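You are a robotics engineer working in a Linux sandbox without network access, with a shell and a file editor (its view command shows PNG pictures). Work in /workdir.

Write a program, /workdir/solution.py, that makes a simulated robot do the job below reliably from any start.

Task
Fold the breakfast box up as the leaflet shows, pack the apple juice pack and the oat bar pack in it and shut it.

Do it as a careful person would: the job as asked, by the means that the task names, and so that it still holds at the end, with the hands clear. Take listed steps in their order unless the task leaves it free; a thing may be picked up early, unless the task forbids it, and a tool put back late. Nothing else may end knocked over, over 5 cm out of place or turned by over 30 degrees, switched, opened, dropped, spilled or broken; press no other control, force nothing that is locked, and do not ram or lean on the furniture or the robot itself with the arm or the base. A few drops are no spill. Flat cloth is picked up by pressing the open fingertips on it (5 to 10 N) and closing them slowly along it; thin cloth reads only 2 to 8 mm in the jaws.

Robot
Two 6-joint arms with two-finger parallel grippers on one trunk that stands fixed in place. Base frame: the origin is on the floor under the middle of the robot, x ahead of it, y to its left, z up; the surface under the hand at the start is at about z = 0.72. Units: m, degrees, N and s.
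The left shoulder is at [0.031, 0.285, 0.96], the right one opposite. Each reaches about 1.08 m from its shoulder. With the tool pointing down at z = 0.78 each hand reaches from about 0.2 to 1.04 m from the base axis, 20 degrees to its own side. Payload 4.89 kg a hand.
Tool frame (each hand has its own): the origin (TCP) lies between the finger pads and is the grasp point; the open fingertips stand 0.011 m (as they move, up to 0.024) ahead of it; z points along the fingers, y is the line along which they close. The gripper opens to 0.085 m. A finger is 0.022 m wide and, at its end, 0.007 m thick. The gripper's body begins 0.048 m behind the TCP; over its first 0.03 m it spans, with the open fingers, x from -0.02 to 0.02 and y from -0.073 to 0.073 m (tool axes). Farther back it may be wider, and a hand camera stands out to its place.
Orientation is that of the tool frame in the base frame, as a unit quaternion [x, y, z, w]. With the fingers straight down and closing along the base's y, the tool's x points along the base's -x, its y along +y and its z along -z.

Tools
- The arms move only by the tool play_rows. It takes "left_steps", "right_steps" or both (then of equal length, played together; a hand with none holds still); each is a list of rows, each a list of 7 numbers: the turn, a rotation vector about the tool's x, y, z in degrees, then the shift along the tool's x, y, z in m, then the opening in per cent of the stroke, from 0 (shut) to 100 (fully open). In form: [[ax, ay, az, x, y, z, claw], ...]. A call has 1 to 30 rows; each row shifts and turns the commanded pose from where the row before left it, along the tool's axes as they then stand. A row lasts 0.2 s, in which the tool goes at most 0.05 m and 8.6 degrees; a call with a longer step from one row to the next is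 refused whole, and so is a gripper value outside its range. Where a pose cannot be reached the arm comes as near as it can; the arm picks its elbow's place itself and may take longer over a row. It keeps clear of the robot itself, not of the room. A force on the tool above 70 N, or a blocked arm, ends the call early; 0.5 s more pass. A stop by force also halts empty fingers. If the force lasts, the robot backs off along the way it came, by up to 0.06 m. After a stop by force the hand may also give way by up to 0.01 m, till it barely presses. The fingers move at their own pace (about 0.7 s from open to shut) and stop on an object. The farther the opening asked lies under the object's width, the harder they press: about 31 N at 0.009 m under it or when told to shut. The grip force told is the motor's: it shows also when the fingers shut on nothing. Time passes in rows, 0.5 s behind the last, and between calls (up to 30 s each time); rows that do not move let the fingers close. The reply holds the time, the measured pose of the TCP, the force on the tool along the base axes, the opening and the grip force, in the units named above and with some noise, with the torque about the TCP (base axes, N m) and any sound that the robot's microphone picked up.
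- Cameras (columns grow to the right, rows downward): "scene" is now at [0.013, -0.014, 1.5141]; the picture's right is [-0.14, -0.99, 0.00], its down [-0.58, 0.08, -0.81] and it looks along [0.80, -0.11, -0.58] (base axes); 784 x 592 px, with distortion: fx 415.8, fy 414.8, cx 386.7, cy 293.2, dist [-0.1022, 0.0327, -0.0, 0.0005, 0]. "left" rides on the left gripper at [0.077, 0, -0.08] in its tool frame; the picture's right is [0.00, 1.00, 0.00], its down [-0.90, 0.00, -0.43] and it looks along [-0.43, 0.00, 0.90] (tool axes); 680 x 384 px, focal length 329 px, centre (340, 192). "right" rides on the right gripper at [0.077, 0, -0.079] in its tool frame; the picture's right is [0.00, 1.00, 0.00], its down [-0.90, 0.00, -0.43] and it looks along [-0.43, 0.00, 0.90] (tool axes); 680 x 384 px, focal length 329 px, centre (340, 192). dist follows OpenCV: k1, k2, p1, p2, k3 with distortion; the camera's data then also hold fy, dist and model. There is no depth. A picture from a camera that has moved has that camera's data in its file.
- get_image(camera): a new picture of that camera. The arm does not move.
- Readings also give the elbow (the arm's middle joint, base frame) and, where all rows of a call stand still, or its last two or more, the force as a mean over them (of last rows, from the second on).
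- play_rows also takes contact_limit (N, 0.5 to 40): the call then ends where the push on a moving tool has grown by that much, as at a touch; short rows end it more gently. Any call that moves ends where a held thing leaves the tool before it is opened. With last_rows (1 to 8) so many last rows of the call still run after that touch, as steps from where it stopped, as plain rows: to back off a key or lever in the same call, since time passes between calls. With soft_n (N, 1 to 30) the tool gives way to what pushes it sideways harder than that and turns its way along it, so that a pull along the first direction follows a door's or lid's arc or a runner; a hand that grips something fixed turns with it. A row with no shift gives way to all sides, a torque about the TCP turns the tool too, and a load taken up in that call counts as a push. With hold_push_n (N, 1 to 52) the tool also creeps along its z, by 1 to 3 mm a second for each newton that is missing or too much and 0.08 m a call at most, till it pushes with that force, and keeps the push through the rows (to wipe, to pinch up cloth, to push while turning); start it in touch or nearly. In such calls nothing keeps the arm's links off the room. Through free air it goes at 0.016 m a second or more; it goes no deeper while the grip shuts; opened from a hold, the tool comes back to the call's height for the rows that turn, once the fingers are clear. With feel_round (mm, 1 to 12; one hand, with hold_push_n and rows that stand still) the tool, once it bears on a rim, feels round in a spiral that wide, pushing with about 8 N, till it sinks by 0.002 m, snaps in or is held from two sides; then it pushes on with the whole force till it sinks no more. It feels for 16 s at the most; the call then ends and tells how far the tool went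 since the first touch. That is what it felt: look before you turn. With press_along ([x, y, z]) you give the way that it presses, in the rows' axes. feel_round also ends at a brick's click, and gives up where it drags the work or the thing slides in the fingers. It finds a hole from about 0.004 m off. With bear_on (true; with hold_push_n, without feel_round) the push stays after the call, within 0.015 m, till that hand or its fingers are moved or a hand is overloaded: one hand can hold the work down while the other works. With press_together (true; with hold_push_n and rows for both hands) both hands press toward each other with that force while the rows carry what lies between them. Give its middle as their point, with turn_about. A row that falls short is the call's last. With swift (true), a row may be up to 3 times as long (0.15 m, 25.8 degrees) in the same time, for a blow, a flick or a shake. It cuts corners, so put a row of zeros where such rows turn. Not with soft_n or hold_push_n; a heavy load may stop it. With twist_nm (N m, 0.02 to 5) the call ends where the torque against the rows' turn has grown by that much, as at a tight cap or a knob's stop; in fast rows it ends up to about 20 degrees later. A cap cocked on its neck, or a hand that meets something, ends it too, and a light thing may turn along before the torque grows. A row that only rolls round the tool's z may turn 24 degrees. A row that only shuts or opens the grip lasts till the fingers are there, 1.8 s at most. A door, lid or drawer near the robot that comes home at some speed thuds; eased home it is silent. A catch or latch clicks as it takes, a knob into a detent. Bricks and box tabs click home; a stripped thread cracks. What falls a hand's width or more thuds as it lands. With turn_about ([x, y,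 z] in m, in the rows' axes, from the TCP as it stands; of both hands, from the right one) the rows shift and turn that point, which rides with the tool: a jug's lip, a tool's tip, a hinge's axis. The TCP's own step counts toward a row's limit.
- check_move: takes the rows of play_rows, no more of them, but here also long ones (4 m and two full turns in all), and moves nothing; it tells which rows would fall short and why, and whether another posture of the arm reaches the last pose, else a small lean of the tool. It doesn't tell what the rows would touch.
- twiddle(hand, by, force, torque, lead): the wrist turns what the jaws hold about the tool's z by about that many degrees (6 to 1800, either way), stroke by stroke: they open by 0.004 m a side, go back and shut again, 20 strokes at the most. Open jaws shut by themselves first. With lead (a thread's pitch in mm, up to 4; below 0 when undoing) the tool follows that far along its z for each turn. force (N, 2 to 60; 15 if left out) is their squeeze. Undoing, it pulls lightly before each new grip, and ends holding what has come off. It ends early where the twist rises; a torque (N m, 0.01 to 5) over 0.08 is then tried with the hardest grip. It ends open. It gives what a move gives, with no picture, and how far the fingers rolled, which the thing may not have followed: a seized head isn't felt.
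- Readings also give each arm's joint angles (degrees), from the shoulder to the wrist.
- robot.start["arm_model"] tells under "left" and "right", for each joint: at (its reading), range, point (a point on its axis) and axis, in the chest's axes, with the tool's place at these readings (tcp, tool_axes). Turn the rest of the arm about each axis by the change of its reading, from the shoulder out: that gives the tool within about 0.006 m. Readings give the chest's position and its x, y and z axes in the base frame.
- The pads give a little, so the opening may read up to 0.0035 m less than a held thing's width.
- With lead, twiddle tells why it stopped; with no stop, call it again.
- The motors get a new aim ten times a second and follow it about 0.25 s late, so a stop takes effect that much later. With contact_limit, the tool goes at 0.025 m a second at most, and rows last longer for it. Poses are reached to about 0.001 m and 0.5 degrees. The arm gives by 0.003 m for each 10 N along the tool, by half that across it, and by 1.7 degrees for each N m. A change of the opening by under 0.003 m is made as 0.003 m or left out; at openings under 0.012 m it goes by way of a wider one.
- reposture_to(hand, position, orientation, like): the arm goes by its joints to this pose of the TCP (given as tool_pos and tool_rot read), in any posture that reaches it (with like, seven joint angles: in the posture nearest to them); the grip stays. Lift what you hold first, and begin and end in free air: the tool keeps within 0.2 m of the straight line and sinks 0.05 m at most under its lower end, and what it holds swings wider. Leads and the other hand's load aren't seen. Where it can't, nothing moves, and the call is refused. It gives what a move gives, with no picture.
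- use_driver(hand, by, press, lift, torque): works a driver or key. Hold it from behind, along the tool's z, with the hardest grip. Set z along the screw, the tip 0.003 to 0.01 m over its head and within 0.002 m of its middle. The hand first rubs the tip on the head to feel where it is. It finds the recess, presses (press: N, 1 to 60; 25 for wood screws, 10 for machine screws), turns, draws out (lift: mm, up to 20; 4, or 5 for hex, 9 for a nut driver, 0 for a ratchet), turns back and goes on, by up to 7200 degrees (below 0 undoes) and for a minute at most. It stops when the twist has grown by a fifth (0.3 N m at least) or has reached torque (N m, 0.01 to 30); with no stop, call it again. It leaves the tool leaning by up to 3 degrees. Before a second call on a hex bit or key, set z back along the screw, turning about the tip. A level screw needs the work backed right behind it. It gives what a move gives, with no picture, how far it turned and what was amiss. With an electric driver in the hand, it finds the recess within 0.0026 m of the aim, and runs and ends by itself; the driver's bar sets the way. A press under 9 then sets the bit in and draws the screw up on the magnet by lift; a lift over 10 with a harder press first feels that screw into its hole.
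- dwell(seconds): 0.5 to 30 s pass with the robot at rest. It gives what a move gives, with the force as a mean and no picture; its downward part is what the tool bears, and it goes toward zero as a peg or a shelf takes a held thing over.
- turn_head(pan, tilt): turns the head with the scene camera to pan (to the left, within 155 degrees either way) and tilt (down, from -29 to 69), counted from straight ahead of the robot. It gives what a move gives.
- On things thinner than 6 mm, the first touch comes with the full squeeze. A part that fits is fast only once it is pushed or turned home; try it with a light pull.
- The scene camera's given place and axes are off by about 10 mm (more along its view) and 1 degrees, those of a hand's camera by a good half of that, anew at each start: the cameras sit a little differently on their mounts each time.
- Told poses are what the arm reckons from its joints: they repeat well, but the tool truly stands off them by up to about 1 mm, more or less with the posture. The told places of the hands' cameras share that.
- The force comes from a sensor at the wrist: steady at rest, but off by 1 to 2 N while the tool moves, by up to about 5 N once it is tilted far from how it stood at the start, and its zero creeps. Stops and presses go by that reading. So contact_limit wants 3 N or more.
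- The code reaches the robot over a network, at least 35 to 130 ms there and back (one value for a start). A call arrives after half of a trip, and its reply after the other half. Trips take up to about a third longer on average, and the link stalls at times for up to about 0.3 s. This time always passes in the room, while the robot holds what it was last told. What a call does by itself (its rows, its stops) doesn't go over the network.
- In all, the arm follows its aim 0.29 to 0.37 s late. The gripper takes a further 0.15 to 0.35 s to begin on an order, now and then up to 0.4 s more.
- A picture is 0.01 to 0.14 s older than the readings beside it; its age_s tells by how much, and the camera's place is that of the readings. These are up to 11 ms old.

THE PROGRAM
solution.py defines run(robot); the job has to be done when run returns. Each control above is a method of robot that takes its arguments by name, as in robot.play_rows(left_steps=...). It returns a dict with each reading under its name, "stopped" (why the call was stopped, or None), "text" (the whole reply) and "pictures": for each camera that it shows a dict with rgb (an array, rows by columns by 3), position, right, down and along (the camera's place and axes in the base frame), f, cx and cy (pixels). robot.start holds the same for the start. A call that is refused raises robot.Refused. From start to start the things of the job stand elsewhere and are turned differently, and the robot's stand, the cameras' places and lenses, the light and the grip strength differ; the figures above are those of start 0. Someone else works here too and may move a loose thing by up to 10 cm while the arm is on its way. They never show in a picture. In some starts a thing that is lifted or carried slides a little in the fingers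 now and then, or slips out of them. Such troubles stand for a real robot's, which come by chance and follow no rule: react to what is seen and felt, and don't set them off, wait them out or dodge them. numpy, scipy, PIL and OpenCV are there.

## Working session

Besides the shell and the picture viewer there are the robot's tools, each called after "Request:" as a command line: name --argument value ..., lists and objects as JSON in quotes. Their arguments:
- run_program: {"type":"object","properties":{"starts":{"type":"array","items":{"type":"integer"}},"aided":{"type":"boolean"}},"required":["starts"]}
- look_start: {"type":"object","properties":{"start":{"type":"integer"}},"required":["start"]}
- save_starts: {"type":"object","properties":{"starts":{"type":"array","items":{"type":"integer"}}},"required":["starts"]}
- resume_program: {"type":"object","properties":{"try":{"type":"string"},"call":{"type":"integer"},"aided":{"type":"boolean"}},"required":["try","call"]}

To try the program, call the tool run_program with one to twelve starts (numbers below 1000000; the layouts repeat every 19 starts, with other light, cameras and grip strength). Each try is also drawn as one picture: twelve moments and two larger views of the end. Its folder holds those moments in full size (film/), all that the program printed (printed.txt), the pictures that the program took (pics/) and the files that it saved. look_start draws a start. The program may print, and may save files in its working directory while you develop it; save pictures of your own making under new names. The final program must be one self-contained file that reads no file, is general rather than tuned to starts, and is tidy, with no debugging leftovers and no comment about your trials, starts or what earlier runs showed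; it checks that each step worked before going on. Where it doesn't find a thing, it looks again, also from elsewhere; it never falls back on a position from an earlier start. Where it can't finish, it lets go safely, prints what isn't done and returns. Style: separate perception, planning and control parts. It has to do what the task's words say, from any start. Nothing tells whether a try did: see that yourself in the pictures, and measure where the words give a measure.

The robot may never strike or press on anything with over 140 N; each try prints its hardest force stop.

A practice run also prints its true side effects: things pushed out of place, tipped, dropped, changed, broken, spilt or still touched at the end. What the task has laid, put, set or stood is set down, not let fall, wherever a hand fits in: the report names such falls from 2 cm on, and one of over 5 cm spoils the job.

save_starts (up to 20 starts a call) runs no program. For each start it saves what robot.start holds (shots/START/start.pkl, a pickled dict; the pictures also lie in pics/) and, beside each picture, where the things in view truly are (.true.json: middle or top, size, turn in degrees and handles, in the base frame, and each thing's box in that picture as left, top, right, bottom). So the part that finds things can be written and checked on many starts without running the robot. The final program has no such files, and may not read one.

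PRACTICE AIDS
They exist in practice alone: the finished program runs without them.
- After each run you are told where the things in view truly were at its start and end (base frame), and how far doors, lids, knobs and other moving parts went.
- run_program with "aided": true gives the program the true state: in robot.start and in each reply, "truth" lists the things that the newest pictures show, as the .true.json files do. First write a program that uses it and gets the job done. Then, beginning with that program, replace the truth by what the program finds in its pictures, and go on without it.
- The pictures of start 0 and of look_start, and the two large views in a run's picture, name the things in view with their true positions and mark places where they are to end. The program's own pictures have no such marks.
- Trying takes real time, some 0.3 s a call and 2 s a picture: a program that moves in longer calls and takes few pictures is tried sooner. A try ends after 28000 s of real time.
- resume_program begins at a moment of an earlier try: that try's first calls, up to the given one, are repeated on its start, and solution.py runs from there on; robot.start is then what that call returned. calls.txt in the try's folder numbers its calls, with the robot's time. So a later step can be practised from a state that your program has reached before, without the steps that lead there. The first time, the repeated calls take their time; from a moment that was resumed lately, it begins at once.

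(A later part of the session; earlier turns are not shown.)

```bash
cd /workdir; cat src/4_control.py
```

```text
# ======================================================================================
# Control
# ======================================================================================

class Arms:
    """Turns paths of poses in the base frame into the robot's rows."""

    LOADED = 6          # N; a hand that bears more stands off its aim
    LEEWAY = 0.025      # an arm may fall this much short of a pose on its way

    def __init__(self, robot):
        self.robot = robot
        self.reading = robot.start
        self.aim = {hand: self.measured(hand)._replace(opening=STROKE) for hand in HANDS}
        self.clicks = 0

    def measured(self, hand):
        return Pose(vec(*self.reading[f'{hand}_tool_pos']),
                    Rotation.from_quat(self.reading[f'{hand}_tool_rot']).as_matrix(),
                    self.reading[f'{hand}_width'])

    def force(self, hand):
        return np.linalg.norm(self.reading[f'{hand}_wrist_force'])

    def grip_force(self, hand):
        return self.reading[f'{hand}_gripper_force']

    def move(self, hand, *poses, **options):
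        return self.move_both({hand: poses}, **options)

    def move_both(self, paths, step=0.04, swing=8, settle=0, **options):
        """Follows straight lines through the poses; tells whether it got there without a touch."""
        queue = {hand: self._divide(self.aim[hand], poses, step, swing) for hand, poses in paths.items()}
        while any(queue.values()):
            count = max(map(len, queue.values())) + settle
            settle = 0
            queue = {hand: poses + poses[-1:] * (count - len(poses)) for hand, poses in queue.items()}
            done = self._play({hand: poses[:30] for hand, poses in queue.items()}, options)
            if done is None:
                return False
            queue = {hand: self._divide(self.aim[hand], poses[done:done + 1], 0.045, 8.4) + poses[done + 1:]
                     for hand, poses in queue.items()}
        return True

    def press(self, hand, force, rows=4):
        """Presses down with a force, which stays until that hand moves again."""
        aim = self.aim[hand]
        self._play({hand: [aim] * rows}, dict(hold_push_n=force, bear_on=True,
                                              press_along=(-aim.rotation[2]).tolist()))

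    def rise(self, hand, height, opening=None, **options):
        self.move(hand, shifted(self.aim[hand], vec(0, 0, height), opening), **options)

    def relax(self, hand):
        """Takes the load off a hand without moving it."""
        self.move(hand, self.measured(hand)._replace(opening=self.aim[hand].opening), step=0.005)

    def set_opening(self, hand, opening):
        self.move(hand, self.aim[hand]._replace(opening=opening), settle=3)

    def wait(self, seconds):
        self.reading = self.robot.dwell(seconds=seconds)

    @staticmethod
    def _divide(start, poses, step, swing):
        rows = []
        for pose in poses:
            shift = pose.position - start.position
            spin = Rotation.from_matrix(start.rotation.T @ pose.rotation).as_rotvec()
            count = max(1, int(np.ceil(max(np.linalg.norm(shift) / step,
                                           np.degrees(np.linalg.norm(spin)) / swing))))
            rows += [Pose(start.position + shift * share,
                          start.rotation @ Rotation.from_rotvec(spin * share).as_matrix(), pose.opening)
                     for share in np.arange(1, count + 1) / count]
            start = pose
        return rows

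    def _rows(self, hand, poses):
        rows, last = [], self.aim[hand]
        for pose in poses:
            spin = Rotation.from_matrix(last.rotation.T @ pose.rotation).as_rotvec(degrees=True)
            shift = last.rotation.T @ (pose.position - last.position)
            rows.append([*spin.tolist(), *shift.tolist(), float(np.clip(pose.opening / STROKE * 100, 0, 100))])
            last = pose
        return rows

    def _play(self, paths, options):
        """Plays one call; gives the number of rows that were done, or None after a touch."""
        steps = {f'{hand}_steps': self._rows(hand, poses) for hand, poses in paths.items()}
        self.reading = self.robot.play_rows(**steps, **options)
        self.clicks += str(self.reading.get('heard')).count('click')
        stopped = self.reading['stopped'] or ''
        short = re.search(r'row (\d+).*short by ([\d.]+) m', self.reading['text'])
        row = re.search(r'row (\d+)', stopped) or short
        done = int(row.group(1)) if row else len(next(iter(paths.values())))
        for hand, poses in paths.items():
            self.aim[hand] = poses[min(done, len(poses)) - 1]
            if stopped or short or 'hold_push_n' in options or self.force(hand) < self.LOADED:
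                self.aim[hand] = self.measured(hand)._replace(opening=self.aim[hand].opening)
        if 'held thing left' in stopped:
            return done - 1
        if 'contact_limit' in options and 'as was asked' in stopped:
            return None
        if stopped or short and float(short.group(2)) > self.LEEWAY:
            raise Trouble(stopped or 'an arm could not reach its pose')
        return done
```

```bash
cd /workdir; cat src/3_planning.py
```

```text
# ======================================================================================
# Planning: poses and paths of the hands, in the box's frame unless said otherwise
# ======================================================================================

ACROSS = np.array([[0., -1, 0], [-1, 0, 0], [0, 0, -1]])    # fingers down, closing along X
WALL_Y = 0.059                                               # creases of the front and back wall
SIDE_CREASE = vec(0.0932, CARD / 2)                          # (X, z) of a side wall's crease
SIDE_FACE = 0.0945                                           # X of a standing side wall's outside
DOUBLE_WALL = 0.0098                                         # thickness of a finished side wall
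LID_HINGE = vec(0, WALL_Y, 0.0705)
LID_LENGTH = 0.1145
SHOULDER_AXIS = {'left': vec(0.06, 0.42), 'right': vec(0.06, -0.42)}
EASY_REACH = 0.885                                           # from that axis, with upright fingers
WRIST_LENGTH = 0.3


def lengthwise(camera_side):
    """Fingers down and closing along Y, with the hand's camera on the given side."""
    return rz(90 * camera_side) @ ACROSS


def from_side(side, tilt):
    """Fingers down and closing along X, with the hand leaning out to the given side."""
    return ry(side * tilt) @ ACROSS


def tip_ahead(opening):
    return 0.0237 - 0.013 * (opening / STROKE) ** 2.5


def at_tip(point, rotation, opening=0.0, tool_point=None):
    """The pose that puts the middle between the fingertips, or a given tool point, at a point."""
    if tool_point is None:
        tool_point = (0, 0, tip_ahead(opening))
    return Pose(vec(*point) - rotation @ vec(*tool_point), rotation, opening)


def touching(point, push, rotation, opening=0.0, gap=0.0):
    """The pose whose foremost fingertip corner lies in the plane that is pushed at a point."""
    lead = (abs(push @ rotation[:, 0]) * PAD_HALF_WIDTH
            + abs(push @ rotation[:, 1]) * (opening / 2 + PAD_THICKNESS))
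    return at_tip(vec(*point) - push * (lead + gap), rotation, opening)


def shifted(pose, shift, opening=None):
    return Pose(pose.position + shift, pose.rotation, pose.opening if opening is None else opening)


def swung(pose, pivot, rotation):
    return Pose(pivot + rotation @ (pose.position - pivot), rotation @ pose.rotation, pose.opening)


def standby(side):
    """Beside the box and above it, with the camera on it."""
    return at_tip((side * 0.22, -0.01, 0.15), from_side(side, 30))


def parked(hand):
    """Clear of the table and of the scene camera's view of it (base frame)."""
    return Pose(vec(0.47, -SIDE[hand] * 0.38, 0.99), rz(-90) @ ACROSS, STROKE)


def way_to_park(hand, pose):
    """Straight up as far as the arm reaches, then over everything to the parking pose (base frame)."""
    outward = pose.position[:2] - SHOULDER_AXIS[hand]
    inward = outward * max(0, 1 - 0.85 / np.linalg.norm(outward))
    rise = max(0, parked(hand).position[2] - pose.position[2])
    return [shifted(pose, vec(0, 0, rise / 3)), shifted(pose, vec(*-inward, rise)), parked(hand)]


def survey_poses(hand, middle):
    """Views of the flat blank from which a hand's camera can be calibrated (base frame)."""
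    side = SIDE[hand]
    here = Frame(min(middle[0], 0.78), np.clip(middle[1], -0.1, 0.1), -90)
    return [here.place(at_tip((side * 0.17, -0.12, 0.25), ACROSS, STROKE)),
            here.place(at_tip((side * 0.19, -0.09, 0.17), from_side(side, 25), STROKE)),
            here.place(at_tip((side * 0.16, -0.06, 0.21), rz(side * 85) @ ACROSS, STROKE))]


def search_poses(x):
    """Views of the table for both hands, from high enough to clear the raised lid (base frame)."""
    for ahead, aside, yaw in ((0.08, 0.3, 0), (0.2, 0.3, 60), (0.1, 0.12, 0)):
        yield {hand: [Pose(vec(x + ahead, -side * aside, 1.01), rz(side * yaw - 90) @ ACROSS, STROKE)]
               for hand, side in SIDE.items()}


# ---- Holding the box down

def on_floor(spot, rotation, opening=0.0, height=0.0):
    """The lowest fingertip corner at a height over the table."""
    return touching((*spot, height), vec(0, 0, -1), rotation, opening)


Hold = namedtuple('Hold', 'spot rotation opening')

ROCKING_HOLD = Hold((-0.03, -0.029), lengthwise(-1), 0.0425)
BACK_WALL_HOLD = Hold((0.01, -0.019), rx(24) @ ACROSS, 0.051)
FRONT_WALL_HOLD = Hold((-0.025, 0.03), rx(3) @ from_side(-1, 22), 0.0)


def middle_hold(side):
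    return Hold((side * 0.02, 0), ACROSS, 0.051)


def side_wall_hold(side):
    """Holds the floor on one side while the side wall opposite is folded."""
    return Hold((side * 0.04, 0.003), ry(side * 10) @ lengthwise(side), 0.0213)


def on_rim(side, height):
    """Both fingertips on a side wall's outer top edge, clear of the lid's wing."""
    return at_tip((side * 0.099, -0.003, 0.0695 + height), ry(side * 28) @ lengthwise(side), 0.047)


# ---- Moving the box (base frame)

ROCKING_DEPTH = 0.037       # from the table's edge to the middle of the box, for the first two walls
FOLDING_DEPTH = 0.029       # the same for the side walls
DRAG_SPOTS = [(-0.13, 0.02), (0.13, 0.02), (-0.11, 0.19), (0.11, 0.19), (0, 0.2), (0, -0.09),
              (-0.11, -0.09), (0.11, -0.09)]


def front_wall_place(edge):
    """Far enough out for a hand to get between the robot's chest and the overhanging front wall."""
    return edge.moved(0, max(ROCKING_DEPTH, 0.489 - edge.x))


def packing_place(edge):
    """Wholly on the table, and far enough out for the hands to work from the robot's side."""
    return edge.moved(0, max(0.078, 0.54 - edge.x))


def drag_stage(start, goal):
    """As much of the way as the two hands can take in one go."""
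    swing = abs(start.offset_to(goal)[1])
    return start.towards(goal, min(1, 42 / max(swing, 1)))


def drag_holds(start, goal, edge):
    """A spot of the blank for each hand: far apart, in reach and over the table all the way."""
    ends = np.array([[frame.to_base((*spot, 0)) for spot in DRAG_SPOTS] for frame in (start, goal)])
    on_table = edge.to_local(ends)[..., 1].min(axis=0) > 0.02
    usable = {hand: np.flatnonzero(on_table & (np.linalg.norm(ends[..., :2] - axis, axis=2).max(axis=0) < 0.91))
              for hand, axis in SHOULDER_AXIS.items()}
    apart, left, right = max(((min(ends[:, i, 1] - ends[:, j, 1]), i, j)
                              for i in usable['left'] for j in usable['right']), default=(0, 0, 0))
    if apart < 0.19:
        raise Trouble('the blank offers no place for both hands')
    rotation = rz(-90 - start.towards(goal, 0.5).yaw) @ ACROSS
    return {'left': Hold(DRAG_SPOTS[left], rotation, 0.0), 'right': Hold(DRAG_SPOTS[right], rotation, 0.0)}


def slide_frames(start, goal):
    """Frames that lead the fingers; they go a little far, since the card lags behind them."""
    distance, swing = start.offset_to(goal)
    count = int(max(distance / 0.01, abs(swing) / 3)) + 2
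    return [start.towards(goal, 1.12 * share) for share in np.arange(1, count + 1) / count]


# ---- Room for the work (base frame)

def grid(xs, ys, pitch=0.01):
    """Points on the table that fill an oblong."""
    x, y = np.meshgrid(*(np.linspace(low, high, int((high - low) / pitch) + 2) for low, high in (xs, ys)))
    return np.column_stack([x.ravel(), y.ravel(), np.zeros(x.size)])


BLANK_AREA = np.vstack([grid((-0.235, 0.235), (-0.06, 0.06)), grid((-0.144, 0.144), (-0.127, 0.235)),
                        grid((-0.078, 0.078), (0.235, 0.304))])
HANDS_AREA = grid((-0.265, 0.265), (-0.03, 0.14))
LID_AREA = np.vstack([grid((-0.175, 0.175), (0, 0.15)), grid((-0.11, 0.11), (0.15, 0.19))])


def footprint(lying):
    return lying.frame.to_base(grid((-lying.pack.length / 2, lying.pack.length / 2),
                                    (-lying.width / 2, lying.width / 2)))


def work_area(blank, edge):
    """Where the blank slides along, where the hands come low, and where the raised lid bars a hand."""
    station = edge.moved(0, ROCKING_DEPTH)
    swept = [blank.towards(station, share).to_base(BLANK_AREA) for share in np.linspace(0.1, 1, 12)]
    return cKDTree(np.vstack([*swept, edge.moved(0, FOLDING_DEPTH).to_base(HANDS_AREA),
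                              packing_place(edge).to_base(LID_AREA)]))


def clearance(lying, area):
    return area.query(footprint(lying))[0].min()


def best_station(edge, clutter):
    """The place along the edge, near the robot's middle, that leaves the hands the most room."""
    def crowding(station):
        room = station.to_base(grid((-0.29, 0.29), (0.02, 0.2)))
        return np.count_nonzero(clutter.query(room)[0] < 0.004) // 6

    return min((edge.moved(shift, 0) for shift in (0, 0.02, -0.02, 0.04, -0.04, 0.06, -0.06)), key=crowding)


def spare_place(lying, edge, area, clutter):
    """A free place nearby for a pack that is in the way."""
    def cost(place):
        lack = max(0.03 - clearance(place, area), 0.05 - clearance(place, clutter), 0)
        return lack + 0.05 * lying.frame.offset_to(place.frame)[0]

    side = np.sign(edge.to_local(lying.frame.origin)[0])
    spots = edge.to_base(grid((0.16, 0.44), (0.08, 0.44), 0.015) * (side, 1, 1))
    place = min((lying.at(Frame(x, y, lying.frame.yaw)) for x, y, _ in spots), key=cost)
    if clearance(place, area) < 0.005 or clearance(place, clutter) < 0.025:
        raise Trouble(f'there is no free place for the {lying.pack.name}')
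    return place.frame


# ---- Front and back wall

def wall_point(end, angle, radius, off=CARD / 2):
    """(Y, z) of a point off the outside of the front (-1) or back (1) wall."""
    y, z = vec(WALL_Y, CARD / 2) + radius * unit(angle) - off * unit(angle + 90)
    return end * y, z


def wall_push(end, angle, radius, x, rotation):
    across, up = unit(angle + 90)
    return touching((x, *wall_point(end, angle, radius)), vec(0, end * across, up), rotation)


def wall_angle_at(end, pose):
    """How far the shut fingers of a pose hold the front or back wall folded."""
    corners = np.array([(x, y, tip_ahead(0)) for x in (-PAD_HALF_WIDTH, PAD_HALF_WIDTH)
                        for y in (-PAD_THICKNESS, PAD_THICKNESS)]) @ pose.rotation.T + pose.position
    out, up = end * corners[:, 1] - WALL_Y, corners[:, 2] - CARD / 2
    return np.degrees(np.arctan2(up, out) + np.arcsin(CARD / 2 / np.hypot(out, up))).max()


UNDER_LID = rz(8) @ from_side(1, 55)
BESIDE_FLAP = at_tip((0.12, 0.262, 0.055), from_side(1, 55))
UNDER_FLAP = at_tip((0.06, 0.246, 0.05), from_side(1, 55))
BEFORE_WALL = ry(10) @ rx(35) @ ACROSS


def behind_wall(side):
    return rx(-38) @ from_side(side, 25)


def under_lid(angle):
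    """Carries the lid, and with it the back wall, at an angle."""
    cos, sin = unit(angle)
    return at_tip((0.063, *wall_point(1, angle, 0.19, CARD / 2 + 0.011 * sin + 0.026 * cos)), UNDER_LID)


def back_wall_pose(angle):
    return wall_push(1, angle, 0.052, 0.02, behind_wall(1))


def back_wall_raising():
    """Lifts the lid upright, slides down behind it and pushes the back wall over."""
    return ([under_lid(angle) for angle in (50, 60, 70, 80)]
            + [wall_push(1, 88, 0.15, 0.07, UNDER_LID),
               wall_push(1, 90, 0.11, 0.07, rx(-22) @ UNDER_LID),
               wall_push(1, 92, 0.06, 0.07, rx(-40) @ from_side(1, 55)),
               wall_push(1, 100, 0.052, 0.05, behind_wall(1))]
            + [back_wall_pose(angle) for angle in (110, 120, 130, 138, 145, 150, 155)])


def back_wall_leaving():
    return ([back_wall_pose(angle) for angle in (160, 145, 130, 115, 100, 85, 75)]
            + [at_tip((0.06, 0.14, 0.06), behind_wall(1)), at_tip((0.17, 0.16, 0.08), behind_wall(1)),
               at_tip((0.22, 0.06, 0.15), from_side(1, 30)), standby(1)])


def front_wall_pose(angle):
    """Below 55 degrees the finger's side carries the wall's edge; above, its tip pushes."""
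    if angle < 55:
        edge = vec(0.03, *wall_point(-1, angle, 0.0683))
        return at_tip(edge + BEFORE_WALL @ vec(0.012, 0, 0.017), BEFORE_WALL)
    return wall_push(-1, angle, 0.051, 0.03, BEFORE_WALL)


def front_wall_raising():
    first = front_wall_pose(0)
    return ([at_tip((0.06, -0.15, 0.06), BEFORE_WALL),
             shifted(first, BEFORE_WALL @ vec(0.006, 0, -0.04)), shifted(first, BEFORE_WALL @ vec(0.006, 0, 0))]
            + [front_wall_pose(angle) for angle in range(0, 151, 10)])


def front_wall_leaving():
    return ([front_wall_pose(angle) for angle in (160, 145, 130, 115, 100, 85)]
            + [at_tip((0.04, -0.09, 0.1), BEFORE_WALL), at_tip((0.18, -0.05, 0.11), from_side(1, 30)),
               standby(1)])


def wall_righting(side, end, angle=91):
    """The way to the outside of the front or back wall, and the pose that holds it upright."""
    if end > 0:
        rotation = behind_wall(side)
        way = [at_tip((side * 0.2, 0.06, 0.06), from_side(side, 50)),
               at_tip((side * 0.19, 0.14, 0.05), rx(-19) @ from_side(side, 45)),
               at_tip((side * 0.12, 0.13, 0.05), rotation), at_tip((side * 0.06, 0.1, 0.052), rotation),
               wall_push(1, 78, 0.052, side * 0.06, rotation)]
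        return way, wall_push(1, angle, 0.052, side * 0.06, rotation)
    rotation = from_side(side, 42)
    way = [at_tip((side * x, y, z), rotation) for x, y, z in
           ((0.135, -0.06, 0.055), (0.125, -0.09, 0.055), (0.075, -0.09, 0.052), (0.075, -0.08, 0.052))]
    return way, wall_push(-1, angle, 0.051, side * 0.075, rotation)


# ---- Ears

def ear_pose(side, end, angle):
    rotation = from_side(side, np.interp(angle, [10, 60], [58, 50]) if end > 0 else 42)
    cos, sin = unit(angle)
    if angle < 0:
        return at_tip((side * 0.128, end * (0.0735 - 0.054 * sin), 0.026), rotation)
    hinge = vec(side * 0.0899, end * (WALL_Y + 0.001), np.interp(angle, [10, 60], [0.026, 0.022]))
    return touching(hinge + 0.04 * vec(side * cos, -end * sin, 0), vec(-side * sin, -end * cos, 0),
                    rotation, gap=CARD / 2)


def ear_folding(side, end):
    rotation = ear_pose(side, end, -55).rotation
    angles = (-55, -30, -15, 0, 10, 20, 35, 50, 65, 80, 95, 110, 122, 134, 153)
    return ([at_tip((side * 0.19, end * 0.04, 0.06), rotation),
             at_tip((side * 0.175, end * 0.118, 0.055), rotation)]
            + [ear_pose(side, end, angle) for angle in angles])


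def ear_leaving(side, end):
    return ([ear_pose(side, end, angle) for angle in (130, 110, 90, 70)]
            + [at_tip((side * 0.17, end * 0.03, 0.05), from_side(side, 50))])


# ---- Side walls

def under_side(side):
    return rz(-side * 4) @ from_side(side, 55)


def side_wall_dive(side):
    """Round the table's edge to below the overhanging corner of the side panel."""
    return [at_tip((side * x, -0.056, z), under_side(side))
            for x, z in ((0.27, 0.04), (0.262, 0.02), (0.256, -0.012), (0.222, -0.029))]


def two_tips(side, inner, outer, y=-0.005, lean=0):
    """One fingertip at each of two (X, z) points."""
    span = inner - outer
    x, z = (inner + outer) / 2
    rotation = ry(side * heading((-span[0], span[1]))) @ rx(lean) @ ACROSS
    return at_tip((side * x, y, z + PAD_HALF_WIDTH * unit(lean)[1]), rotation,
                  min(np.linalg.norm(span), STROKE))


def side_wall_lifting(side):
    """Lifts the side panel by its corner, then spreads the fingers along it."""
    def carrying(angle, radius, y, rotation):
        x, z = SIDE_CREASE + radius * unit(angle) - 0.007 * unit(angle + 90)
        return at_tip((side * x, y, z), rotation)

    return ([carrying(angle, 0.128, -0.054, under_side(side)) for angle in (-5, 5, 15, 25, 35, 45)]
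            + [carrying(55, 0.124, -0.005, from_side(side, 55))]
            + [side_wall_raised(side, 55 + k, 0.012 * k) for k in range(1, 7)])


def side_wall_raised(side, angle, spread=0.072):
    inner = SIDE_CREASE + 0.124 * unit(angle) - 0.004 * unit(angle + 90)
    return two_tips(side, inner, inner - spread * unit(122))


def side_wall_rolled(side, angle):
    """One finger backs the outer wall while the other rolls the inner wall over the ears."""
    crease = vec(SIDE_CREASE[0], 0.0706) + 0.0068 * unit(90 + min(0.8 * angle, 95))
    radius = np.interp(angle, [100, 150], [0.048, 0.056])
    inner = crease + radius * unit(90 + angle) - CARD / 2 * unit(180 + angle)
    y = np.interp(angle, [115, 150], [-0.003, 0.015])
    if angle < 45:
        return two_tips(side, inner, inner - 0.072 * unit(122), y)
    height = np.interp(angle, [45, 70, 90, 120, 145], [0.05, 0.045, 0.042, 0.034, 0.023])
    return two_tips(side, inner, vec(SIDE_FACE, inner[1] if angle > 145 else height), y,
                    np.interp(angle, [115, 150], [0, 24]))


def side_wall_rolling(side):
    return [side_wall_rolled(side, angle) for angle in
            (10, 20, 30, 45, 52, 60, 68, 76, 84, 92, 100, 108, 114, 120, 126, 132, 138, 144, 150, 155)]


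def astride_side_wall(side, width, height):
    return at_tip((side * (SIDE_FACE - width / 2), 0.015, height), rx(24) @ ACROSS, width)


def side_wall_closing(side):
    return [astride_side_wall(side, width, height) for width, height in
            ((0.029, 0.0225), (0.025, 0.023), (0.021, 0.0235), (0.017, 0.0245), (0.0135, 0.0255))]


def side_wall_pinch(side, height, opening):
    return astride_side_wall(side, DOUBLE_WALL, height)._replace(opening=opening)


# ---- Packs

SQUEEZES = (0.001, 0.0015, 0.0022, 0.003, 0.0038)           # the cartons dent in a firm grip
PLACE_IN_BOX = {BAR: (0.002, 0), JUICE: (-0.015, -6)}       # Y of the pack and lean of the hand


class Grip:
    """How a hand takes a pack by its long sides."""

    def __init__(self, hand, lying):
        self.hand, self.lying = hand, lying
        easiest = 180 + SIDE[hand] * 45
        self.frame = Frame(lying.frame.x, lying.frame.y, easiest + wrap(lying.frame.yaw - easiest, 180))
        outward = self.frame.origin[:2] - SHOULDER_AXIS[hand]
        distance = np.linalg.norm(outward)
        lean = turn((outward[1] / distance, -outward[0] / distance, 0),
                    np.degrees(max(0, distance - EASY_REACH) / WRIST_LENGTH))
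        self.rotation = self.frame.rotation.T @ lean @ self.frame.rotation @ lengthwise(1)
        self.wide, self.loose, self.shut = lying.width + vec(0.026, 0.005, -SQUEEZES[0])
        depth = min(0.013, lying.height - 0.006)
        self.middle = vec(0, 0, tip_ahead(self.shut) + lying.height / 2 - depth)

    def pose(self, height, opening):
        """At a height over the place where the pack lies (base frame)."""
        return self.frame.place(at_tip((0, 0, self.lying.height / 2 + height), self.rotation, opening,
                                       self.middle))

    def carrying(self, point, yaw=0.0, lean=0.0):
        """The pose that holds the pack level, with the middle of its underside at a point."""
        pitch = heading((self.rotation[0, 0], -self.rotation[2, 0]))
        rotation = rz(yaw) @ rx(lean) @ ry(pitch) @ lengthwise(1)
        lift = self.lying.height / 2 + self.lying.width / 2 * abs(unit(lean)[1])
        return at_tip(vec(*point) + (0, 0, lift), rotation, self.shut, self.middle)


def lies_in(lying, box):
    return bool(np.all(abs(box.frame.to_local(footprint(lying))[:, :2]) < (0.092, 0.064)))


def way_into_box(grip, box):
    """From where the pack lay, round the raised lid, to over its place in the box."""
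    side = SIDE[grip.hand]
    start = box.frame.to_local(grip.frame.origin)
    yaw = 90 - side * 90
    lean = PLACE_IN_BOX[grip.lying.pack][1]
    way = []
    if start[1] > -0.01:
        way += [grip.carrying((side * 0.26, start[1], 0.05), grip.frame.yaw - box.frame.yaw),
                grip.carrying((side * 0.25, -0.02, 0.09), yaw)]
    return way + [grip.carrying((side * 0.15, -0.02, 0.095), yaw), grip.carrying((0, -0.015, 0.095), yaw, lean)]


def bar_pusher(y, height):
    return at_tip((0, y, height), rx(8) @ ACROSS)


# ---- Lid

def on_lid(lid, pose):
    """Takes a pose from the frame of the upright lid, with its origin in the hinge, to the box's."""
    return Pose(LID_HINGE + rx(lid) @ pose.position, rx(lid) @ pose.rotation, pose.opening)


def lid_pinch(side, lid, opening, back=0.0):
    """On the lid's top corner, across the flap's crease."""
    rotation = ry(side * 42) @ lengthwise(side)
    return on_lid(lid, at_tip((side * 0.054, 0, 0.103), rotation, opening, (0, 0, tip_ahead(0) + back)))


def beside(pose, side):
    return shifted(pose, vec(side * 0.05, 0, 0))


def wing_pose(side, lid, angle):
    cos, sin = unit(angle)
    point = vec(side * 0.082, 0, 0.068) + 0.043 * vec(side * cos, -sin, 0)
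    return on_lid(lid, touching(point, vec(-side * sin, -cos, 0), from_side(side, 62), gap=CARD / 2))


def beside_wing(side, lid, x, y, z):
    return on_lid(lid, at_tip((side * x, y, z), from_side(side, 62)))


def wing_approach(side, lid):
    return [beside_wing(side, lid, 0.2, 0, 0.1), beside_wing(side, lid, 0.19, 0.035, 0.085)]


def wing_folding(side, lid):
    return ([beside_wing(side, lid, 0.125, 0.03, 0.068)]
            + [wing_pose(side, lid, angle) for angle in (*range(0, 136, 15), 146, 156)])


def wing_leaving(side, lid):
    return ([wing_pose(side, lid, angle) for angle in (140, 120, 100, 80, 60)]
            + [beside_wing(side, lid, 0.2, -0.04, 0.1)])


FLAP_FOLD = 92      # the flap stays short of a right angle, so that its spring keeps the lid shut


def flap_pinch(lid, flap, opening, back=0.0):
    flat = at_tip((0.033, 0, 0.032), ry(46) @ lengthwise(1), opening, (0, 0, tip_ahead(0) + back))
    return on_lid(lid, shifted(swung(flat, np.zeros(3), rx(flap)), vec(0, 0, LID_LENGTH)))


def lid_point(lid, from_ridge):
    """(Y, z) on the lid's outside, at a distance from the flap's crease."""
    return LID_HINGE[1:] + (LID_LENGTH - from_ridge) * unit(90 + lid) + CARD / 2 * unit(lid)


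def flap_point(lid, flap, from_ridge):
    ridge = LID_HINGE[1:] + LID_LENGTH * unit(90 + lid)
    return ridge + from_ridge * unit(90 + lid + flap) + CARD / 2 * unit(lid + flap)


def over_ridge(back_tip, tilt, opening):
    """The right hand astride the flap's crease, placed by the corner of its back fingertip."""
    return at_tip((0, *(back_tip - opening / 2 * unit(tilt))), rx(tilt) @ ry(40) @ lengthwise(1), opening,
                  (PAD_HALF_WIDTH, 0, tip_ahead(opening)))


def lid_approach(lid):
    ridge = lid_point(lid, 0.01)
    return [over_ridge(vec(0.1, 0.26), -10, STROKE), over_ridge(ridge + (0.015, 0.03), -46, STROKE),
            over_ridge(ridge + (0.012, -0.002), -46, STROKE)]


def lid_lowering(lid):
    """The back finger stays near the ridge until the flap has swung under the front finger."""
    angles = (*np.linspace(lid, 14, 5), 22, 30, 36)
    return ([over_ridge(lid_point(angle, np.interp(angle, [14, 36], [0.009, 0.036])), -46, STROKE)
             for angle in angles] + [over_ridge(lid_point(38, 0.036), -42, 0.078)])


def flap_tucking():
    """The fingers bend the flap past a right angle and lead its edge in behind the front wall."""
    def astride(lid, flap):
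        back_tip = lid_point(lid, 0.036)
        span = back_tip - flap_point(lid, flap, np.interp(flap, [75, 103], [0.036, 0.034]))
        return over_ridge(back_tip, heading(span), round(np.linalg.norm(span), 4))

    return [astride(lid, flap) for lid, flap in
            ((40, 60), (41, 75), (42, 90), (44, 103), (47, 114), (52, 115), (57, 115), (62, 114), (66, 110))]


def lid_pressing():
    return [over_ridge(lid_point(angle, 0.036), tilt, opening) for angle, tilt, opening in
            ((68, 4, 0.062), (72, -4, 0.066), (78, -12, 0.066), (85, -12, 0.066), (91.5, -10, 0.066))]
```

```bash
cd /workdir; cat src/2_perception.py
```

```text
# ======================================================================================
# Perception
# ======================================================================================

CAMERAS = ('scene', 'left', 'right')
MOUNT_ERROR = np.repeat([0.012, 0.02, 0.007, 0.012, 0.007, 0.012], 3)   # m and rad, camera by camera
NEAR = 0.01
PLAN_CORNER = vec(0.2, -0.7)        # the table as seen from above: rows along x, columns along y
PLAN_PITCH = 0.004
PLAN_POINTS = np.dstack([*np.mgrid[:300, :350] * PLAN_PITCH + PLAN_CORNER[:, None, None],
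                         np.full((300, 350), TABLE_Z)])

Palette = namedtuple('Palette', 'gains card_warmth')


def warmth(rgb):
    """How much redder than blue a colour is, whatever its brightness."""
    return (rgb[..., 0] - rgb[..., 2]) / (rgb[..., 0] + 10)


class View:
    """A picture without distortion, white-balanced on the grey table."""

    def __init__(self, camera, picture, palette=None):
        self.mount_part = slice(6 * CAMERAS.index(camera), 6 * CAMERAS.index(camera) + 6)
        self.focal = vec(picture['f'], picture.get('fy', picture['f']))
        self.centre = vec(picture['cx'], picture['cy'])
        self.told_position = vec(*picture['position'])
        self.told_axes = np.array([picture['right'], picture['down'], picture['along']], float)
        self.mount(np.zeros(len(MOUNT_ERROR)))
        rgb = np.asarray(picture['rgb'], np.float32)
        if picture.get('dist') is not None:
            matrix = np.vstack([np.column_stack([np.diag(self.focal), self.centre]), (0, 0, 1)])
            rgb = cv2.undistort(rgb, matrix, vec(*picture['dist']))
        rgb = cv2.GaussianBlur(rgb, (0, 0), 0.7)
        self.palette = palette or self._learn_palette(rgb)
        self.rgb = rgb * self.palette.gains
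        self.hue, self.saturation, self.value = cv2.split(cv2.cvtColor(self.rgb, cv2.COLOR_RGB2HSV))
        self.tint = self.rgb[..., 0] - self.rgb[..., 2]
        self.card = (warmth(self.rgb) > 0.68 * self.palette.card_warmth) & (self.hue > 18) & (self.hue < 55)
        arm_like = (self.value < 75) | ((self.hue > 180) & (self.hue < 230) & (self.saturation > 0.25))
        self.evidence = np.where(self.card, 1, np.where(arm_like, -0.2, -1)).astype(np.float32)

    def _learn_palette(self, rgb):
        colours = self.sample(rgb, self.project(PLAN_POINTS[90:180, 75:275])).reshape(-1, 3)
        colours = colours[colours.min(axis=1) > 45]
        table = np.median(colours[warmth(colours) < np.percentile(warmth(colours), 15) + 0.08], axis=0)
        gains = (table.mean() / table).astype(np.float32)
        warm = warmth(colours * gains)
        return Palette(gains, np.median(warm[warm > 0.24]) if (warm > 0.24).mean() > 0.05 else 0.38)

    def mount(self, errors):
        """Takes out a shift and a turn of the camera on its mount, both in its own axes."""
        error = errors[self.mount_part]
        self.position = self.told_position + error[:3] @ self.told_axes
        self.axes = Rotation.from_rotvec(error[3:]).as_matrix().T @ self.told_axes

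    def to_camera(self, points):
        return (points - self.position) @ self.axes.T

    def project(self, points):
        """Pixels of points; those behind the camera fall outside the picture."""
        seen = self.to_camera(points)
        ahead = seen[..., 2:] > NEAR
        return np.where(ahead, seen[..., :2] / np.where(ahead, seen[..., 2:], 1) * self.focal + self.centre, -1e4)

    def on_level(self, pixels, height):
        """The points at a height over the table that pixels show."""
        rays = np.column_stack([(pixels - self.centre) / self.focal, np.ones(len(pixels))]) @ self.axes
        return self.position + rays * (TABLE_Z + height - self.position[2]) / np.minimum(rays[:, 2:], -0.01)

    def shows(self, pixels, margin=0):
        return np.all((pixels >= margin) & (pixels < vec(*self.card.shape[::-1]) - 1 - margin), axis=-1)

    @staticmethod
    def sample(image, pixels):
        """The image at a table of pixels, and zero outside it."""
        return cv2.remap(np.asarray(image, np.float32), np.clip(pixels, -9, 9999).astype(np.float32), None,
                         cv2.INTER_LINEAR)

    def silhouette(self, faces):
        """The pixels that convex faces cover."""
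        mask = np.zeros(self.card.shape, np.uint8)
        for face in faces:
            corners = self._ahead(self.to_camera(face))
            if len(corners):
                pixels = corners[:, :2] / corners[:, 2:] * self.focal + self.centre
                cv2.fillPoly(mask, [np.round(pixels * 16).astype(np.int32)], 1, shift=4)
        return mask

    @staticmethod
    def _ahead(corners):
        """The part of a face that lies ahead of the camera."""
        if corners[:, 2].min() > NEAR:
            return corners
        kept = []
        for one, other in zip(corners, np.roll(corners, -1, axis=0)):
            if one[2] > NEAR:
                kept.append(one)
            if (one[2] > NEAR) != (other[2] > NEAR):
                kept.append(one + (other - one) * (NEAR - one[2]) / (other[2] - one[2]))
        return np.array(kept)


# ---- The box: a coarse search by its area, then a fit of its outline

def sample_outlines(pitch=0.004):
    """Points along the edges of the flat panels, with the way along each edge and the panel's number."""
    points, ways, owners = [], [], []
    for number, panel in enumerate(NET.values()):
        for start, end in zip(panel.outline, np.roll(panel.outline, -1, axis=0)):
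            length = np.linalg.norm(end - start)
            for share in (np.arange(round(length / pitch)) + 0.5) / max(1, round(length / pitch)):
                points.append((*(start + share * (end - start)), 0))
                ways.append((*(end - start) / length, 0))
                owners.append(number)
    return np.array(points), np.array(ways), np.array(owners)


OUTLINE, OUTLINE_WAY, OUTLINE_OWNER = sample_outlines()
MOVES_WITH = {crease: np.isin(list(NET), carried_by(crease)) for crease in NET}


def agreement(box, views):
    """The area of card that the box would cover in the views, less the area of background (m^2)."""
    faces = box.faces()
    return sum(float((view.evidence * view.silhouette(faces)).sum())
               * (max(0.2, np.linalg.norm(box.frame.origin - view.position)) / view.focal[0]) ** 2
               for view in views)


def search_table(box, view, swings, distance):
    """The box at the place and turn, within the given bounds, that agree best with a view."""
    pixels = view.project(PLAN_POINTS)
    evidence = view.sample(view.evidence, pixels)
    found = []
    for swing in swings:
        turned = Frame(box.frame.x, box.frame.y, box.frame.yaw + swing)
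        shape = view.sample(view.silhouette(box.at(turned).faces()), pixels)
        shape = 2 * shape - cv2.dilate(shape, np.ones((7, 7)))
        left, top, width, height = cv2.boundingRect((shape != 0).astype(np.uint8))
        scores = cv2.matchTemplate(evidence, shape[top:top + height, left:left + width], cv2.TM_CCORR)
        dx, dy = (np.indices(scores.shape) - vec(top, left)[:, None, None]) * PLAN_PITCH
        best = np.argmax(np.where(np.hypot(dx, dy) <= distance, scores, -np.inf))
        found.append((scores.flat[best], turned.x + dx.flat[best], turned.y + dy.flat[best], turned.yaw))
    return box.at(Frame(*max(found)[1:]))


def search_crease(box, crease, views):
    """The box with a crease at the angle that agrees best with the views, or as it is if none shows."""
    def merit(angle):
        return agreement(box.folded({crease: angle}), views) - 4e-6 * abs(angle - box.angles[crease])

    return box.folded({crease: max((box.angles[crease], *range(-40, 111, 10)), key=merit)})


def card_edges(view, pixels, normals, reaches):
    """How far along each normal the card ends (pixels); NaN where it does not within reach."""
    steps = np.arange(-int(reaches.max()) - 4, int(reaches.max()) + 5)
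    lines = pixels[:, None] + normals[:, None] * steps[:, None]
    along = (normals[:, ::-1] * (-1, 1))[:, None]
    tint, one_side, other_side = (view.sample(view.tint, lines + along * shift) for shift in (0, -1, 1))
    card = view.sample(view.card, lines) > 0.5
    fall = tint[:, 1:-3] - tint[:, 3:-1]
    before, here, after = fall[:, :-2], fall[:, 1:-1], fall[:, 2:]
    ends = (card[:, :-6] & ~card[:, 6:] & view.shows(lines[:, 3:-3], 4) & (here > 4)
            & (here >= before) & (here > after) & (abs(one_side - other_side)[:, 3:-3] < 0.6 * here))
    offsets = steps[3:-3] + 0.5 * (after - before) / np.maximum(2 * here - before - after, 1e-6)
    offsets = np.where(ends & (abs(offsets) < reaches[:, None]), offsets, np.inf)
    nearest = offsets[np.arange(len(pixels)), abs(offsets).argmin(axis=1)]
    return np.where(np.isfinite(nearest), nearest, np.nan)


def outline_matches(box, view, reach):
    """Points of the box's silhouette, the ways out of it, how far the card ends from there, and their panels."""
    panels = list(box.panels().values())
    rotations = np.array([rotation for rotation, _ in panels])[OUTLINE_OWNER]
    points = np.einsum('nij,nj->ni', rotations, OUTLINE) + np.array([shift for _, shift in panels])[OUTLINE_OWNER]
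    facing = np.sign(np.sum(rotations[..., 2] * (view.position - points), axis=1, keepdims=True))
    points += facing * rotations[..., 2] * CARD / 2
    outward = facing * np.cross(np.einsum('nij,nj->ni', rotations, OUTLINE_WAY), view.position - points)
    outward /= np.linalg.norm(outward, axis=1, keepdims=True)
    pixels = view.project(points)
    normals = (outward @ view.axes.T)[:, :2]
    scale = view.focal[0] / np.maximum(view.to_camera(points)[:, 2], NEAR) / np.linalg.norm(normals, axis=1)
    normals /= np.linalg.norm(normals, axis=1, keepdims=True)
    beyond = pixels + normals * (2 + 0.002 * scale)[:, None]
    free = view.sample(view.silhouette(box.faces()), beyond[None])[0] == 0
    chosen = np.flatnonzero(free & view.shows(pixels, 2))
    gaps = np.full(len(points), np.nan)
    if len(chosen):
        gaps[chosen] = card_edges(view, pixels[chosen], normals[chosen],
                                  np.clip(reach * scale[chosen], 2, 80)) / scale[chosen]
    kept = np.isfinite(gaps)
    return points[kept], outward[kept], gaps[kept], scale[kept], OUTLINE_OWNER[kept]


def outline_equations(box, view, reach):
    """How the gaps between silhouette and card change with the box's place, its creases and the camera."""
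    points, outward, gaps, scale, owners = outline_matches(box, view, reach)
    panels = box.panels()

    def by_turn(axis, pivot):
        return np.cross(points - pivot, outward) @ axis

    columns = [outward[:, 0], outward[:, 1], by_turn(vec(0, 0, 1), box.frame.origin)]
    for crease in box.loose:
        rotation, shift = panels[crease]
        columns.append(by_turn(rotation @ NET[crease].axis, rotation @ NET[crease].pivot + shift)
                       * MOVES_WITH[crease][owners])
    by_camera = -np.hstack([outward @ view.axes.T, np.cross(points - view.position, outward) @ view.axes.T])
    noise = np.hypot(0.0005, 0.4 / scale)
    weights = (3 * noise) ** -2 / (1 + (gaps / np.maximum(noise, reach / 4)) ** 2)
    return np.column_stack(columns), by_camera, gaps, weights


REACHES = (0.024, 0.016, 0.01, 0.006, 0.004, 0.003, 0.003)     # how far an edge is sought, round by round
Mounts = namedtuple('Mounts', 'errors information')
Fit = namedtuple('Fit', 'box mounts support')


def fit_outline(start, views, mounts, reaches=REACHES):
    """Fits the box's place, its loose creases and the cameras' mounts to the card's edges."""
    count = 3 + len(start.loose)
    prior = np.zeros((count + len(MOUNT_ERROR),) * 2)
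    prior[:count, :count] = np.diag(vec(0.02, 0.02, 0.1, *[0.1] * len(start.loose)) ** -2)
    prior[count:, count:] = mounts.information
    change = np.zeros(len(prior))
    box = start
    for reach in reaches:
        information, pull, support = prior.copy(), -prior @ change, 0
        for view in views:
            view.mount(mounts.errors + change[count:])
            by_box, by_camera, gaps, weights = outline_equations(box, view, reach)
            slopes = np.zeros((len(gaps), len(prior)))
            slopes[:, :count], slopes[:, count:][:, view.mount_part] = by_box, by_camera
            information += slopes.T * weights @ slopes
            pull += slopes.T * weights @ gaps
            support += len(gaps)
        change += np.linalg.solve(information, pull)
        frame = Frame(*(vec(start.frame.x, start.frame.y, start.frame.yaw) + change[:3] * (1, 1, 180 / np.pi)))
        box = start.at(frame).folded({crease: start.angles[crease] + np.degrees(angle)
                                      for crease, angle in zip(start.loose, change[3:])})
    learnt = Mounts(mounts.errors + change[count:], np.linalg.inv(np.linalg.inv(information)[count:, count:]))
    return Fit(box, learnt, support)


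# ---- The table

EDGE_ROUNDING = 0.002


def table_edge(views):
    """The frame of the near edge: the longest straight line with bare table on its far side alone."""
    xs, ys = np.arange(0.25, 0.75, 0.001), np.arange(-0.4, 0.4, 0.003)
    points = np.dstack([*np.meshgrid(xs, ys, indexing='ij'), np.full((len(xs), len(ys)), TABLE_Z)])
    votes = np.zeros(points.shape[:2], np.float32)
    for view in views:
        pixels = view.project(points)
        shade = np.log(view.sample(view.value, pixels) + 20)
        grey = (view.sample(view.saturation, pixels) < 0.2) & (shade > np.log(100))
        step = abs(np.roll(shade, -2, axis=0) - np.roll(shade, 2, axis=0))
        usable = view.shows(pixels, 8) & np.roll(grey, -4, axis=0) & (view.sample(view.card, pixels) == 0)
        votes += np.where(usable, np.tanh(step / 0.3), 0)
    found = []
    for angle in np.arange(-8, 8.1, 0.25):
        slope = np.tan(np.radians(angle)) * 3
        sheared = cv2.warpAffine(votes, np.array([[1, 0, 0], [slope, 1, -slope * ys.searchsorted(0)]]),
                                 votes.shape[::-1], flags=cv2.INTER_LINEAR | cv2.WARP_INVERSE_MAP)
        lengths = np.convolve(sheared.sum(axis=1) * 0.003, np.ones(3) / 3, 'same')
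        found.append((lengths.max(), xs[lengths.argmax()], angle))
    length, x, angle = max(found)
    return Frame(x - EDGE_ROUNDING, 0, -90 - angle) if length > 0.1 else None


def table_clutter(view, edge, faces):
    """The points of the table's plan that show neither its bare top nor the given faces."""
    pixels = view.project(PLAN_POINTS)
    known = cv2.dilate(view.sample(view.silhouette(faces), pixels), np.ones((7, 7))) > 0
    shade = np.log(view.sample(view.value, pixels) + 20)
    smooth = cv2.morphologyEx(shade, cv2.MORPH_GRADIENT, np.ones((3, 3))) < 0.09
    inward = edge.to_local(PLAN_POINTS)[..., 1] > 0
    free = inward & (known | smooth & (view.sample(view.saturation, pixels) < 0.22))
    _, labels = cv2.connectedComponents(cv2.morphologyEx(free.astype(np.uint8), cv2.MORPH_OPEN, np.ones((3, 3))), None, 4)
    bare = np.isin(labels, labels[known & inward]) & free
    count, labels, stats, _ = cv2.connectedComponentsWithStats((~bare).astype(np.uint8))
    shadows = np.isin(labels, np.flatnonzero(stats[:, cv2.CC_STAT_AREA] < 60))
    return PLAN_POINTS[~bare & ~shadows & inward]


# ---- The packs: their coloured faces are fitted to blobs of their colour

def build_print():
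    """All faces of a pack, the coloured ones, and the cream bands beside its one cream side, on a cube."""
    def face(axis, way, y_range=(-1, 1)):
        corners = np.roll(np.array([(way, -1, -1), (way, 1, -1), (way, 1, 1), (way, -1, 1)], float)[::way], axis, 1)
        corners[:, 1] = np.clip(corners[:, 1], *y_range)
        return corners

    return (np.array([face(axis, way) for axis in range(3) for way in (1, -1)]),
            np.array([face(0, 1), face(0, -1), face(1, -1), face(2, 1, (-1, 0.68)), face(2, -1, (-1, 0.68))]),
            np.array([face(2, way, (0.68, 1)) for way in (1, -1)]))


PACK_FACES, COLOURED_FACES, CREAM_BANDS = build_print()


class Blob:
    """A patch of a pack's colour, as it falls on a level plane."""

    SIZE = 180
    PITCH = 0.001

    def __init__(self, view, mask, hidden, middle):
        self.eye, self.middle = view.position, middle
        offsets = (np.mgrid[:self.SIZE, :self.SIZE][::-1] - self.SIZE / 2) * self.PITCH
        pixels = view.project(middle + np.dstack([*offsets, np.zeros_like(offsets[0])]))
        value, saturation = view.sample(view.value, pixels), view.sample(view.saturation, pixels)
        self.mask = view.sample(mask, pixels) > 0.5
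        self.area = np.count_nonzero(self.mask)
        self.seen = self.mask | (value > 45) & (view.sample(hidden, pixels) == 0)
        distance = cv2.distanceTransform((~self.mask).astype(np.uint8), cv2.DIST_L2, 3) * self.PITCH
        ring = (distance > 0.006) & (distance < 0.03)
        around = ring & self.seen
        self.crowding = np.count_nonzero(around & (saturation > 0.22)) / (np.count_nonzero(ring) + 1)
        ground = np.median(value[around]) if around.any() else 255
        self.light = np.clip((value / ground - 1) / 0.25, 0, 1) * (saturation < 0.25)

    def cast(self, lying, faces):
        """Those of a pack's faces that the camera would see, on the plane."""
        faces = lying.to_base(faces)
        normals = np.cross(faces[:, 1] - faces[:, 0], faces[:, 2] - faces[:, 1])
        rays = faces[np.sum(normals * (self.eye - faces[:, 0]), axis=1) > 0] - self.eye
        points = self.eye + rays * (self.middle[2] - self.eye[2]) / rays[..., 2:] - self.middle
        image = np.zeros(self.mask.shape, np.uint8)
        for corners in points[..., :2] / self.PITCH + self.SIZE / 2:
            cv2.fillConvexPoly(image, np.round(corners * 16).astype(np.int32), 1, shift=4)
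        return image > 0

    def merit(self, lying):
        """The overlap of the coloured faces with the blob, with a little more for a light band."""
        image, band = self.cast(lying, COLOURED_FACES), self.cast(lying, CREAM_BANDS)
        shared, seen = np.count_nonzero(image & self.mask), np.count_nonzero(image & self.seen)
        overlap = shared / (0.6 * seen + 0.4 * np.count_nonzero(image) + self.area - shared + 1)
        return overlap + 0.12 * self.light[band].sum() / (np.count_nonzero(band) + 50) - 0.6 * self.crowding

    def centred(self, lying):
        """The pack shifted so that it covers the middle of the blob."""
        def middle(image):
            moments = cv2.moments(image.astype(np.uint8), True)
            return vec(moments['m10'], moments['m01']) / max(moments['m00'], 1) * self.PITCH

        shift = middle(self.mask) - middle(self.cast(lying, COLOURED_FACES))
        return lying.at(Frame(*(lying.frame.origin[:2] + shift), lying.frame.yaw))

    def climb(self, lying):
        """The merit of the best place nearby, and the pack at that place."""
        best = self.merit(lying)
        for step in (0.004, 0.002, 0.001):
            improved = True
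            while improved:
                improved = False
                for x, y, swing in np.vstack([np.eye(3), -np.eye(3)]) * (step, step, step * 1200):
                    moved = lying.frame.moved(x, y)
                    trial = lying.at(Frame(moved.x, moved.y, moved.yaw + swing))
                    merit = self.merit(trial)
                    if merit > best:
                        best, lying, improved = merit, trial, True
        return best, lying


def pack_blobs(view, pack, box):
    """The blobs of a pack's colour and size over the table, with the lettering filled in."""
    metre = view.focal[0] / (1.2 * (view.position[2] - TABLE_Z - pack.height))
    kernel = np.ones((2 * int(0.003 * metre) + 1,) * 2)
    hidden = cv2.dilate(view.silhouette(box.faces()), kernel)
    card = (hidden > 0) & (view.hue < 60) & ((view.rgb[..., 1] > 0.54 * view.rgb[..., 0]) | (view.value < 80))
    mask = ((view.hue > pack.hues[0]) & (view.hue < pack.hues[1]) & (view.saturation > pack.saturation)
            & (view.value > 40) & ~card).astype(np.uint8)
    _, labels, stats, middles = cv2.connectedComponentsWithStats(cv2.morphologyEx(mask, cv2.MORPH_CLOSE, kernel))
    for label, middle in enumerate(view.on_level(middles[1:], pack.height), 1):
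        if stats[label, cv2.CC_STAT_AREA] > 60 and 0.3 < middle[0] < 1.1 and abs(middle[1]) < 0.6:
            own = (labels == label) & (mask > 0)
            if np.percentile(view.saturation[own], 95) > 2.2 * pack.saturation:
                hull = cv2.fillConvexPoly(np.zeros_like(mask), cv2.convexHull(cv2.findNonZero(own.astype(np.uint8))), 1)
                blob = Blob(view, hull, hidden, middle)
                if 0.3 < blob.area * Blob.PITCH ** 2 / (pack.length * pack.width) < 2.5:
                    yield blob


def fit_pack(view, pack, box):
    """How well a pack fits in a view at best, and how it lies then."""
    found = [(0.0, None)]
    for blob in pack_blobs(view, pack, box):
        for roll in (0, 90, -90):
            guesses = [blob.centred(Lying(pack, Frame(*blob.middle[:2], yaw), roll)) for yaw in range(0, 360, 15)]
            for half in (guesses[:12], guesses[12:]):
                merit, lying = blob.climb(max(half, key=blob.merit))
                found.append((merit - (0.12 if roll else 0), lying))
    return max(found, key=lambda item: item[0])


def lettering(view, lying):
    """The part of a view that shows the print on a pack's top, and its corner in the picture."""
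    top = lying.frame.to_base(vec((-1, -1, 0), (1, -1, 0), (1, 1, 0), (-1, 1, 0))
                              * (0.36 * lying.pack.length, 0.4 * lying.width, 0) + (0, 0, lying.height))
    pixels = np.clip(view.project(top), 0, vec(*view.card.shape[::-1]) - 1)
    (left, up), (right, down) = pixels.min(axis=0).astype(int), pixels.max(axis=0).astype(int) + 1
    return print_contrast(view)[up:down, left:right], vec(left, up)


def print_contrast(view):
    blue = np.log(view.rgb[..., 2] + 30)
    return cv2.GaussianBlur(blue, (0, 0), 1.5) - cv2.GaussianBlur(blue, (0, 0), 9)


def likeness(view, patch, corner):
    """How well a patch of an earlier view shows again near the same corner, from 0 to 1."""
    scores = cv2.matchTemplate(print_contrast(view), patch, cv2.TM_CCOEFF_NORMED)
    left, up = corner.astype(int)
    return scores[max(0, up - 70):up + 71, max(0, left - 15):left + 16].max()


class Eyes:
    """Takes the pictures and keeps what has been learnt about the cameras."""

    def __init__(self, robot):
        self.robot = robot
        self.mounts = Mounts(np.zeros(len(MOUNT_ERROR)), np.diag(MOUNT_ERROR ** -2))
        self.palettes = {}
        self.survey = []
        self.held_print = None

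    def view(self, camera):
        view = View(camera, self.robot.get_image(camera=camera)['pictures'][camera], self.palettes.get(camera))
        view.mount(self.mounts.errors)
        self.palettes[camera] = view.palette
        return view

    def find_blank(self):
        for pan in (0, -20, 20):
            self.robot.turn_head(pan=pan, tilt=55)
            self.palettes.clear()
            view = self.view('scene')
            fit = fit_outline(search_table(Box(Frame(0.7, 0, 0)), view, range(-180, 180, 4), 0.45), [view], self.mounts)
            if fit.support > 200:
                return fit.box
        raise Trouble('the flat blank is not to be seen')

    def calibrate(self, blank):
        """Learns how the cameras sit on their mounts, from all views of the blank since it last moved."""
        views = [self.view(camera) for camera in CAMERAS]
        fit = self._track(blank, views, (0.04, 0.03, *REACHES))
        distance, swing = blank.frame.offset_to(fit.box.frame)
        self.survey = views + (self.survey if distance < 0.012 and abs(swing) < 1.5 else [])
        fit = fit_outline(fit.box, self.survey, Mounts(fit.mounts.errors, np.diag(MOUNT_ERROR ** -2)), REACHES[1:])
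        self.mounts = fit.mounts
        return fit.box

    def find_edge(self):
        return table_edge([self.view(hand) for hand in HANDS])

    def find_clutter(self, edge, box, packs):
        faces = box.faces() + [face for lying in packs for face in lying.to_base(PACK_FACES)]
        return cKDTree(table_clutter(self.view('scene'), edge, faces))

    def locate(self, expected, unsure=()):
        """The box as it is now, or None; the unsure creases may stand anywhere."""
        views = [self.view(camera) for camera in CAMERAS]
        fit = self._track(expected, views)
        box = fit.box
        for crease in unsure:
            box = search_crease(box, crease, views)
        if box.angles != fit.box.angles:
            fit = fit_outline(box, views, self.mounts)
        return fit.box if fit.support > 40 else None

    def _track(self, expected, views, reaches=REACHES):
        fits = [fit_outline(expected, views, self.mounts, reaches)]
        elsewhere = search_table(expected, views[0], range(-36, 37, 6), 0.14)
        distance, swing = fits[0].box.frame.offset_to(elsewhere.frame)
        if distance > 0.008 or abs(swing) > 5:
            fits.append(fit_outline(elsewhere, views, self.mounts, reaches))
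        return max(fits, key=lambda fit: agreement(fit.box, views))

    def find_pack(self, pack, box, cameras):
        """How a pack lies, or None."""
        merit, lying = max((fit_pack(self.view(camera), pack, box) for camera in cameras), key=lambda fit: fit[0])
        return lying if merit > 0.74 else None

    def memorise(self, hand, lying):
        """Notes how the pack between the fingers looks."""
        self.held_print = lettering(self.view(hand), lying)

    def sees_held(self, hand):
        return likeness(self.view(hand), *self.held_print) > 0.62
```

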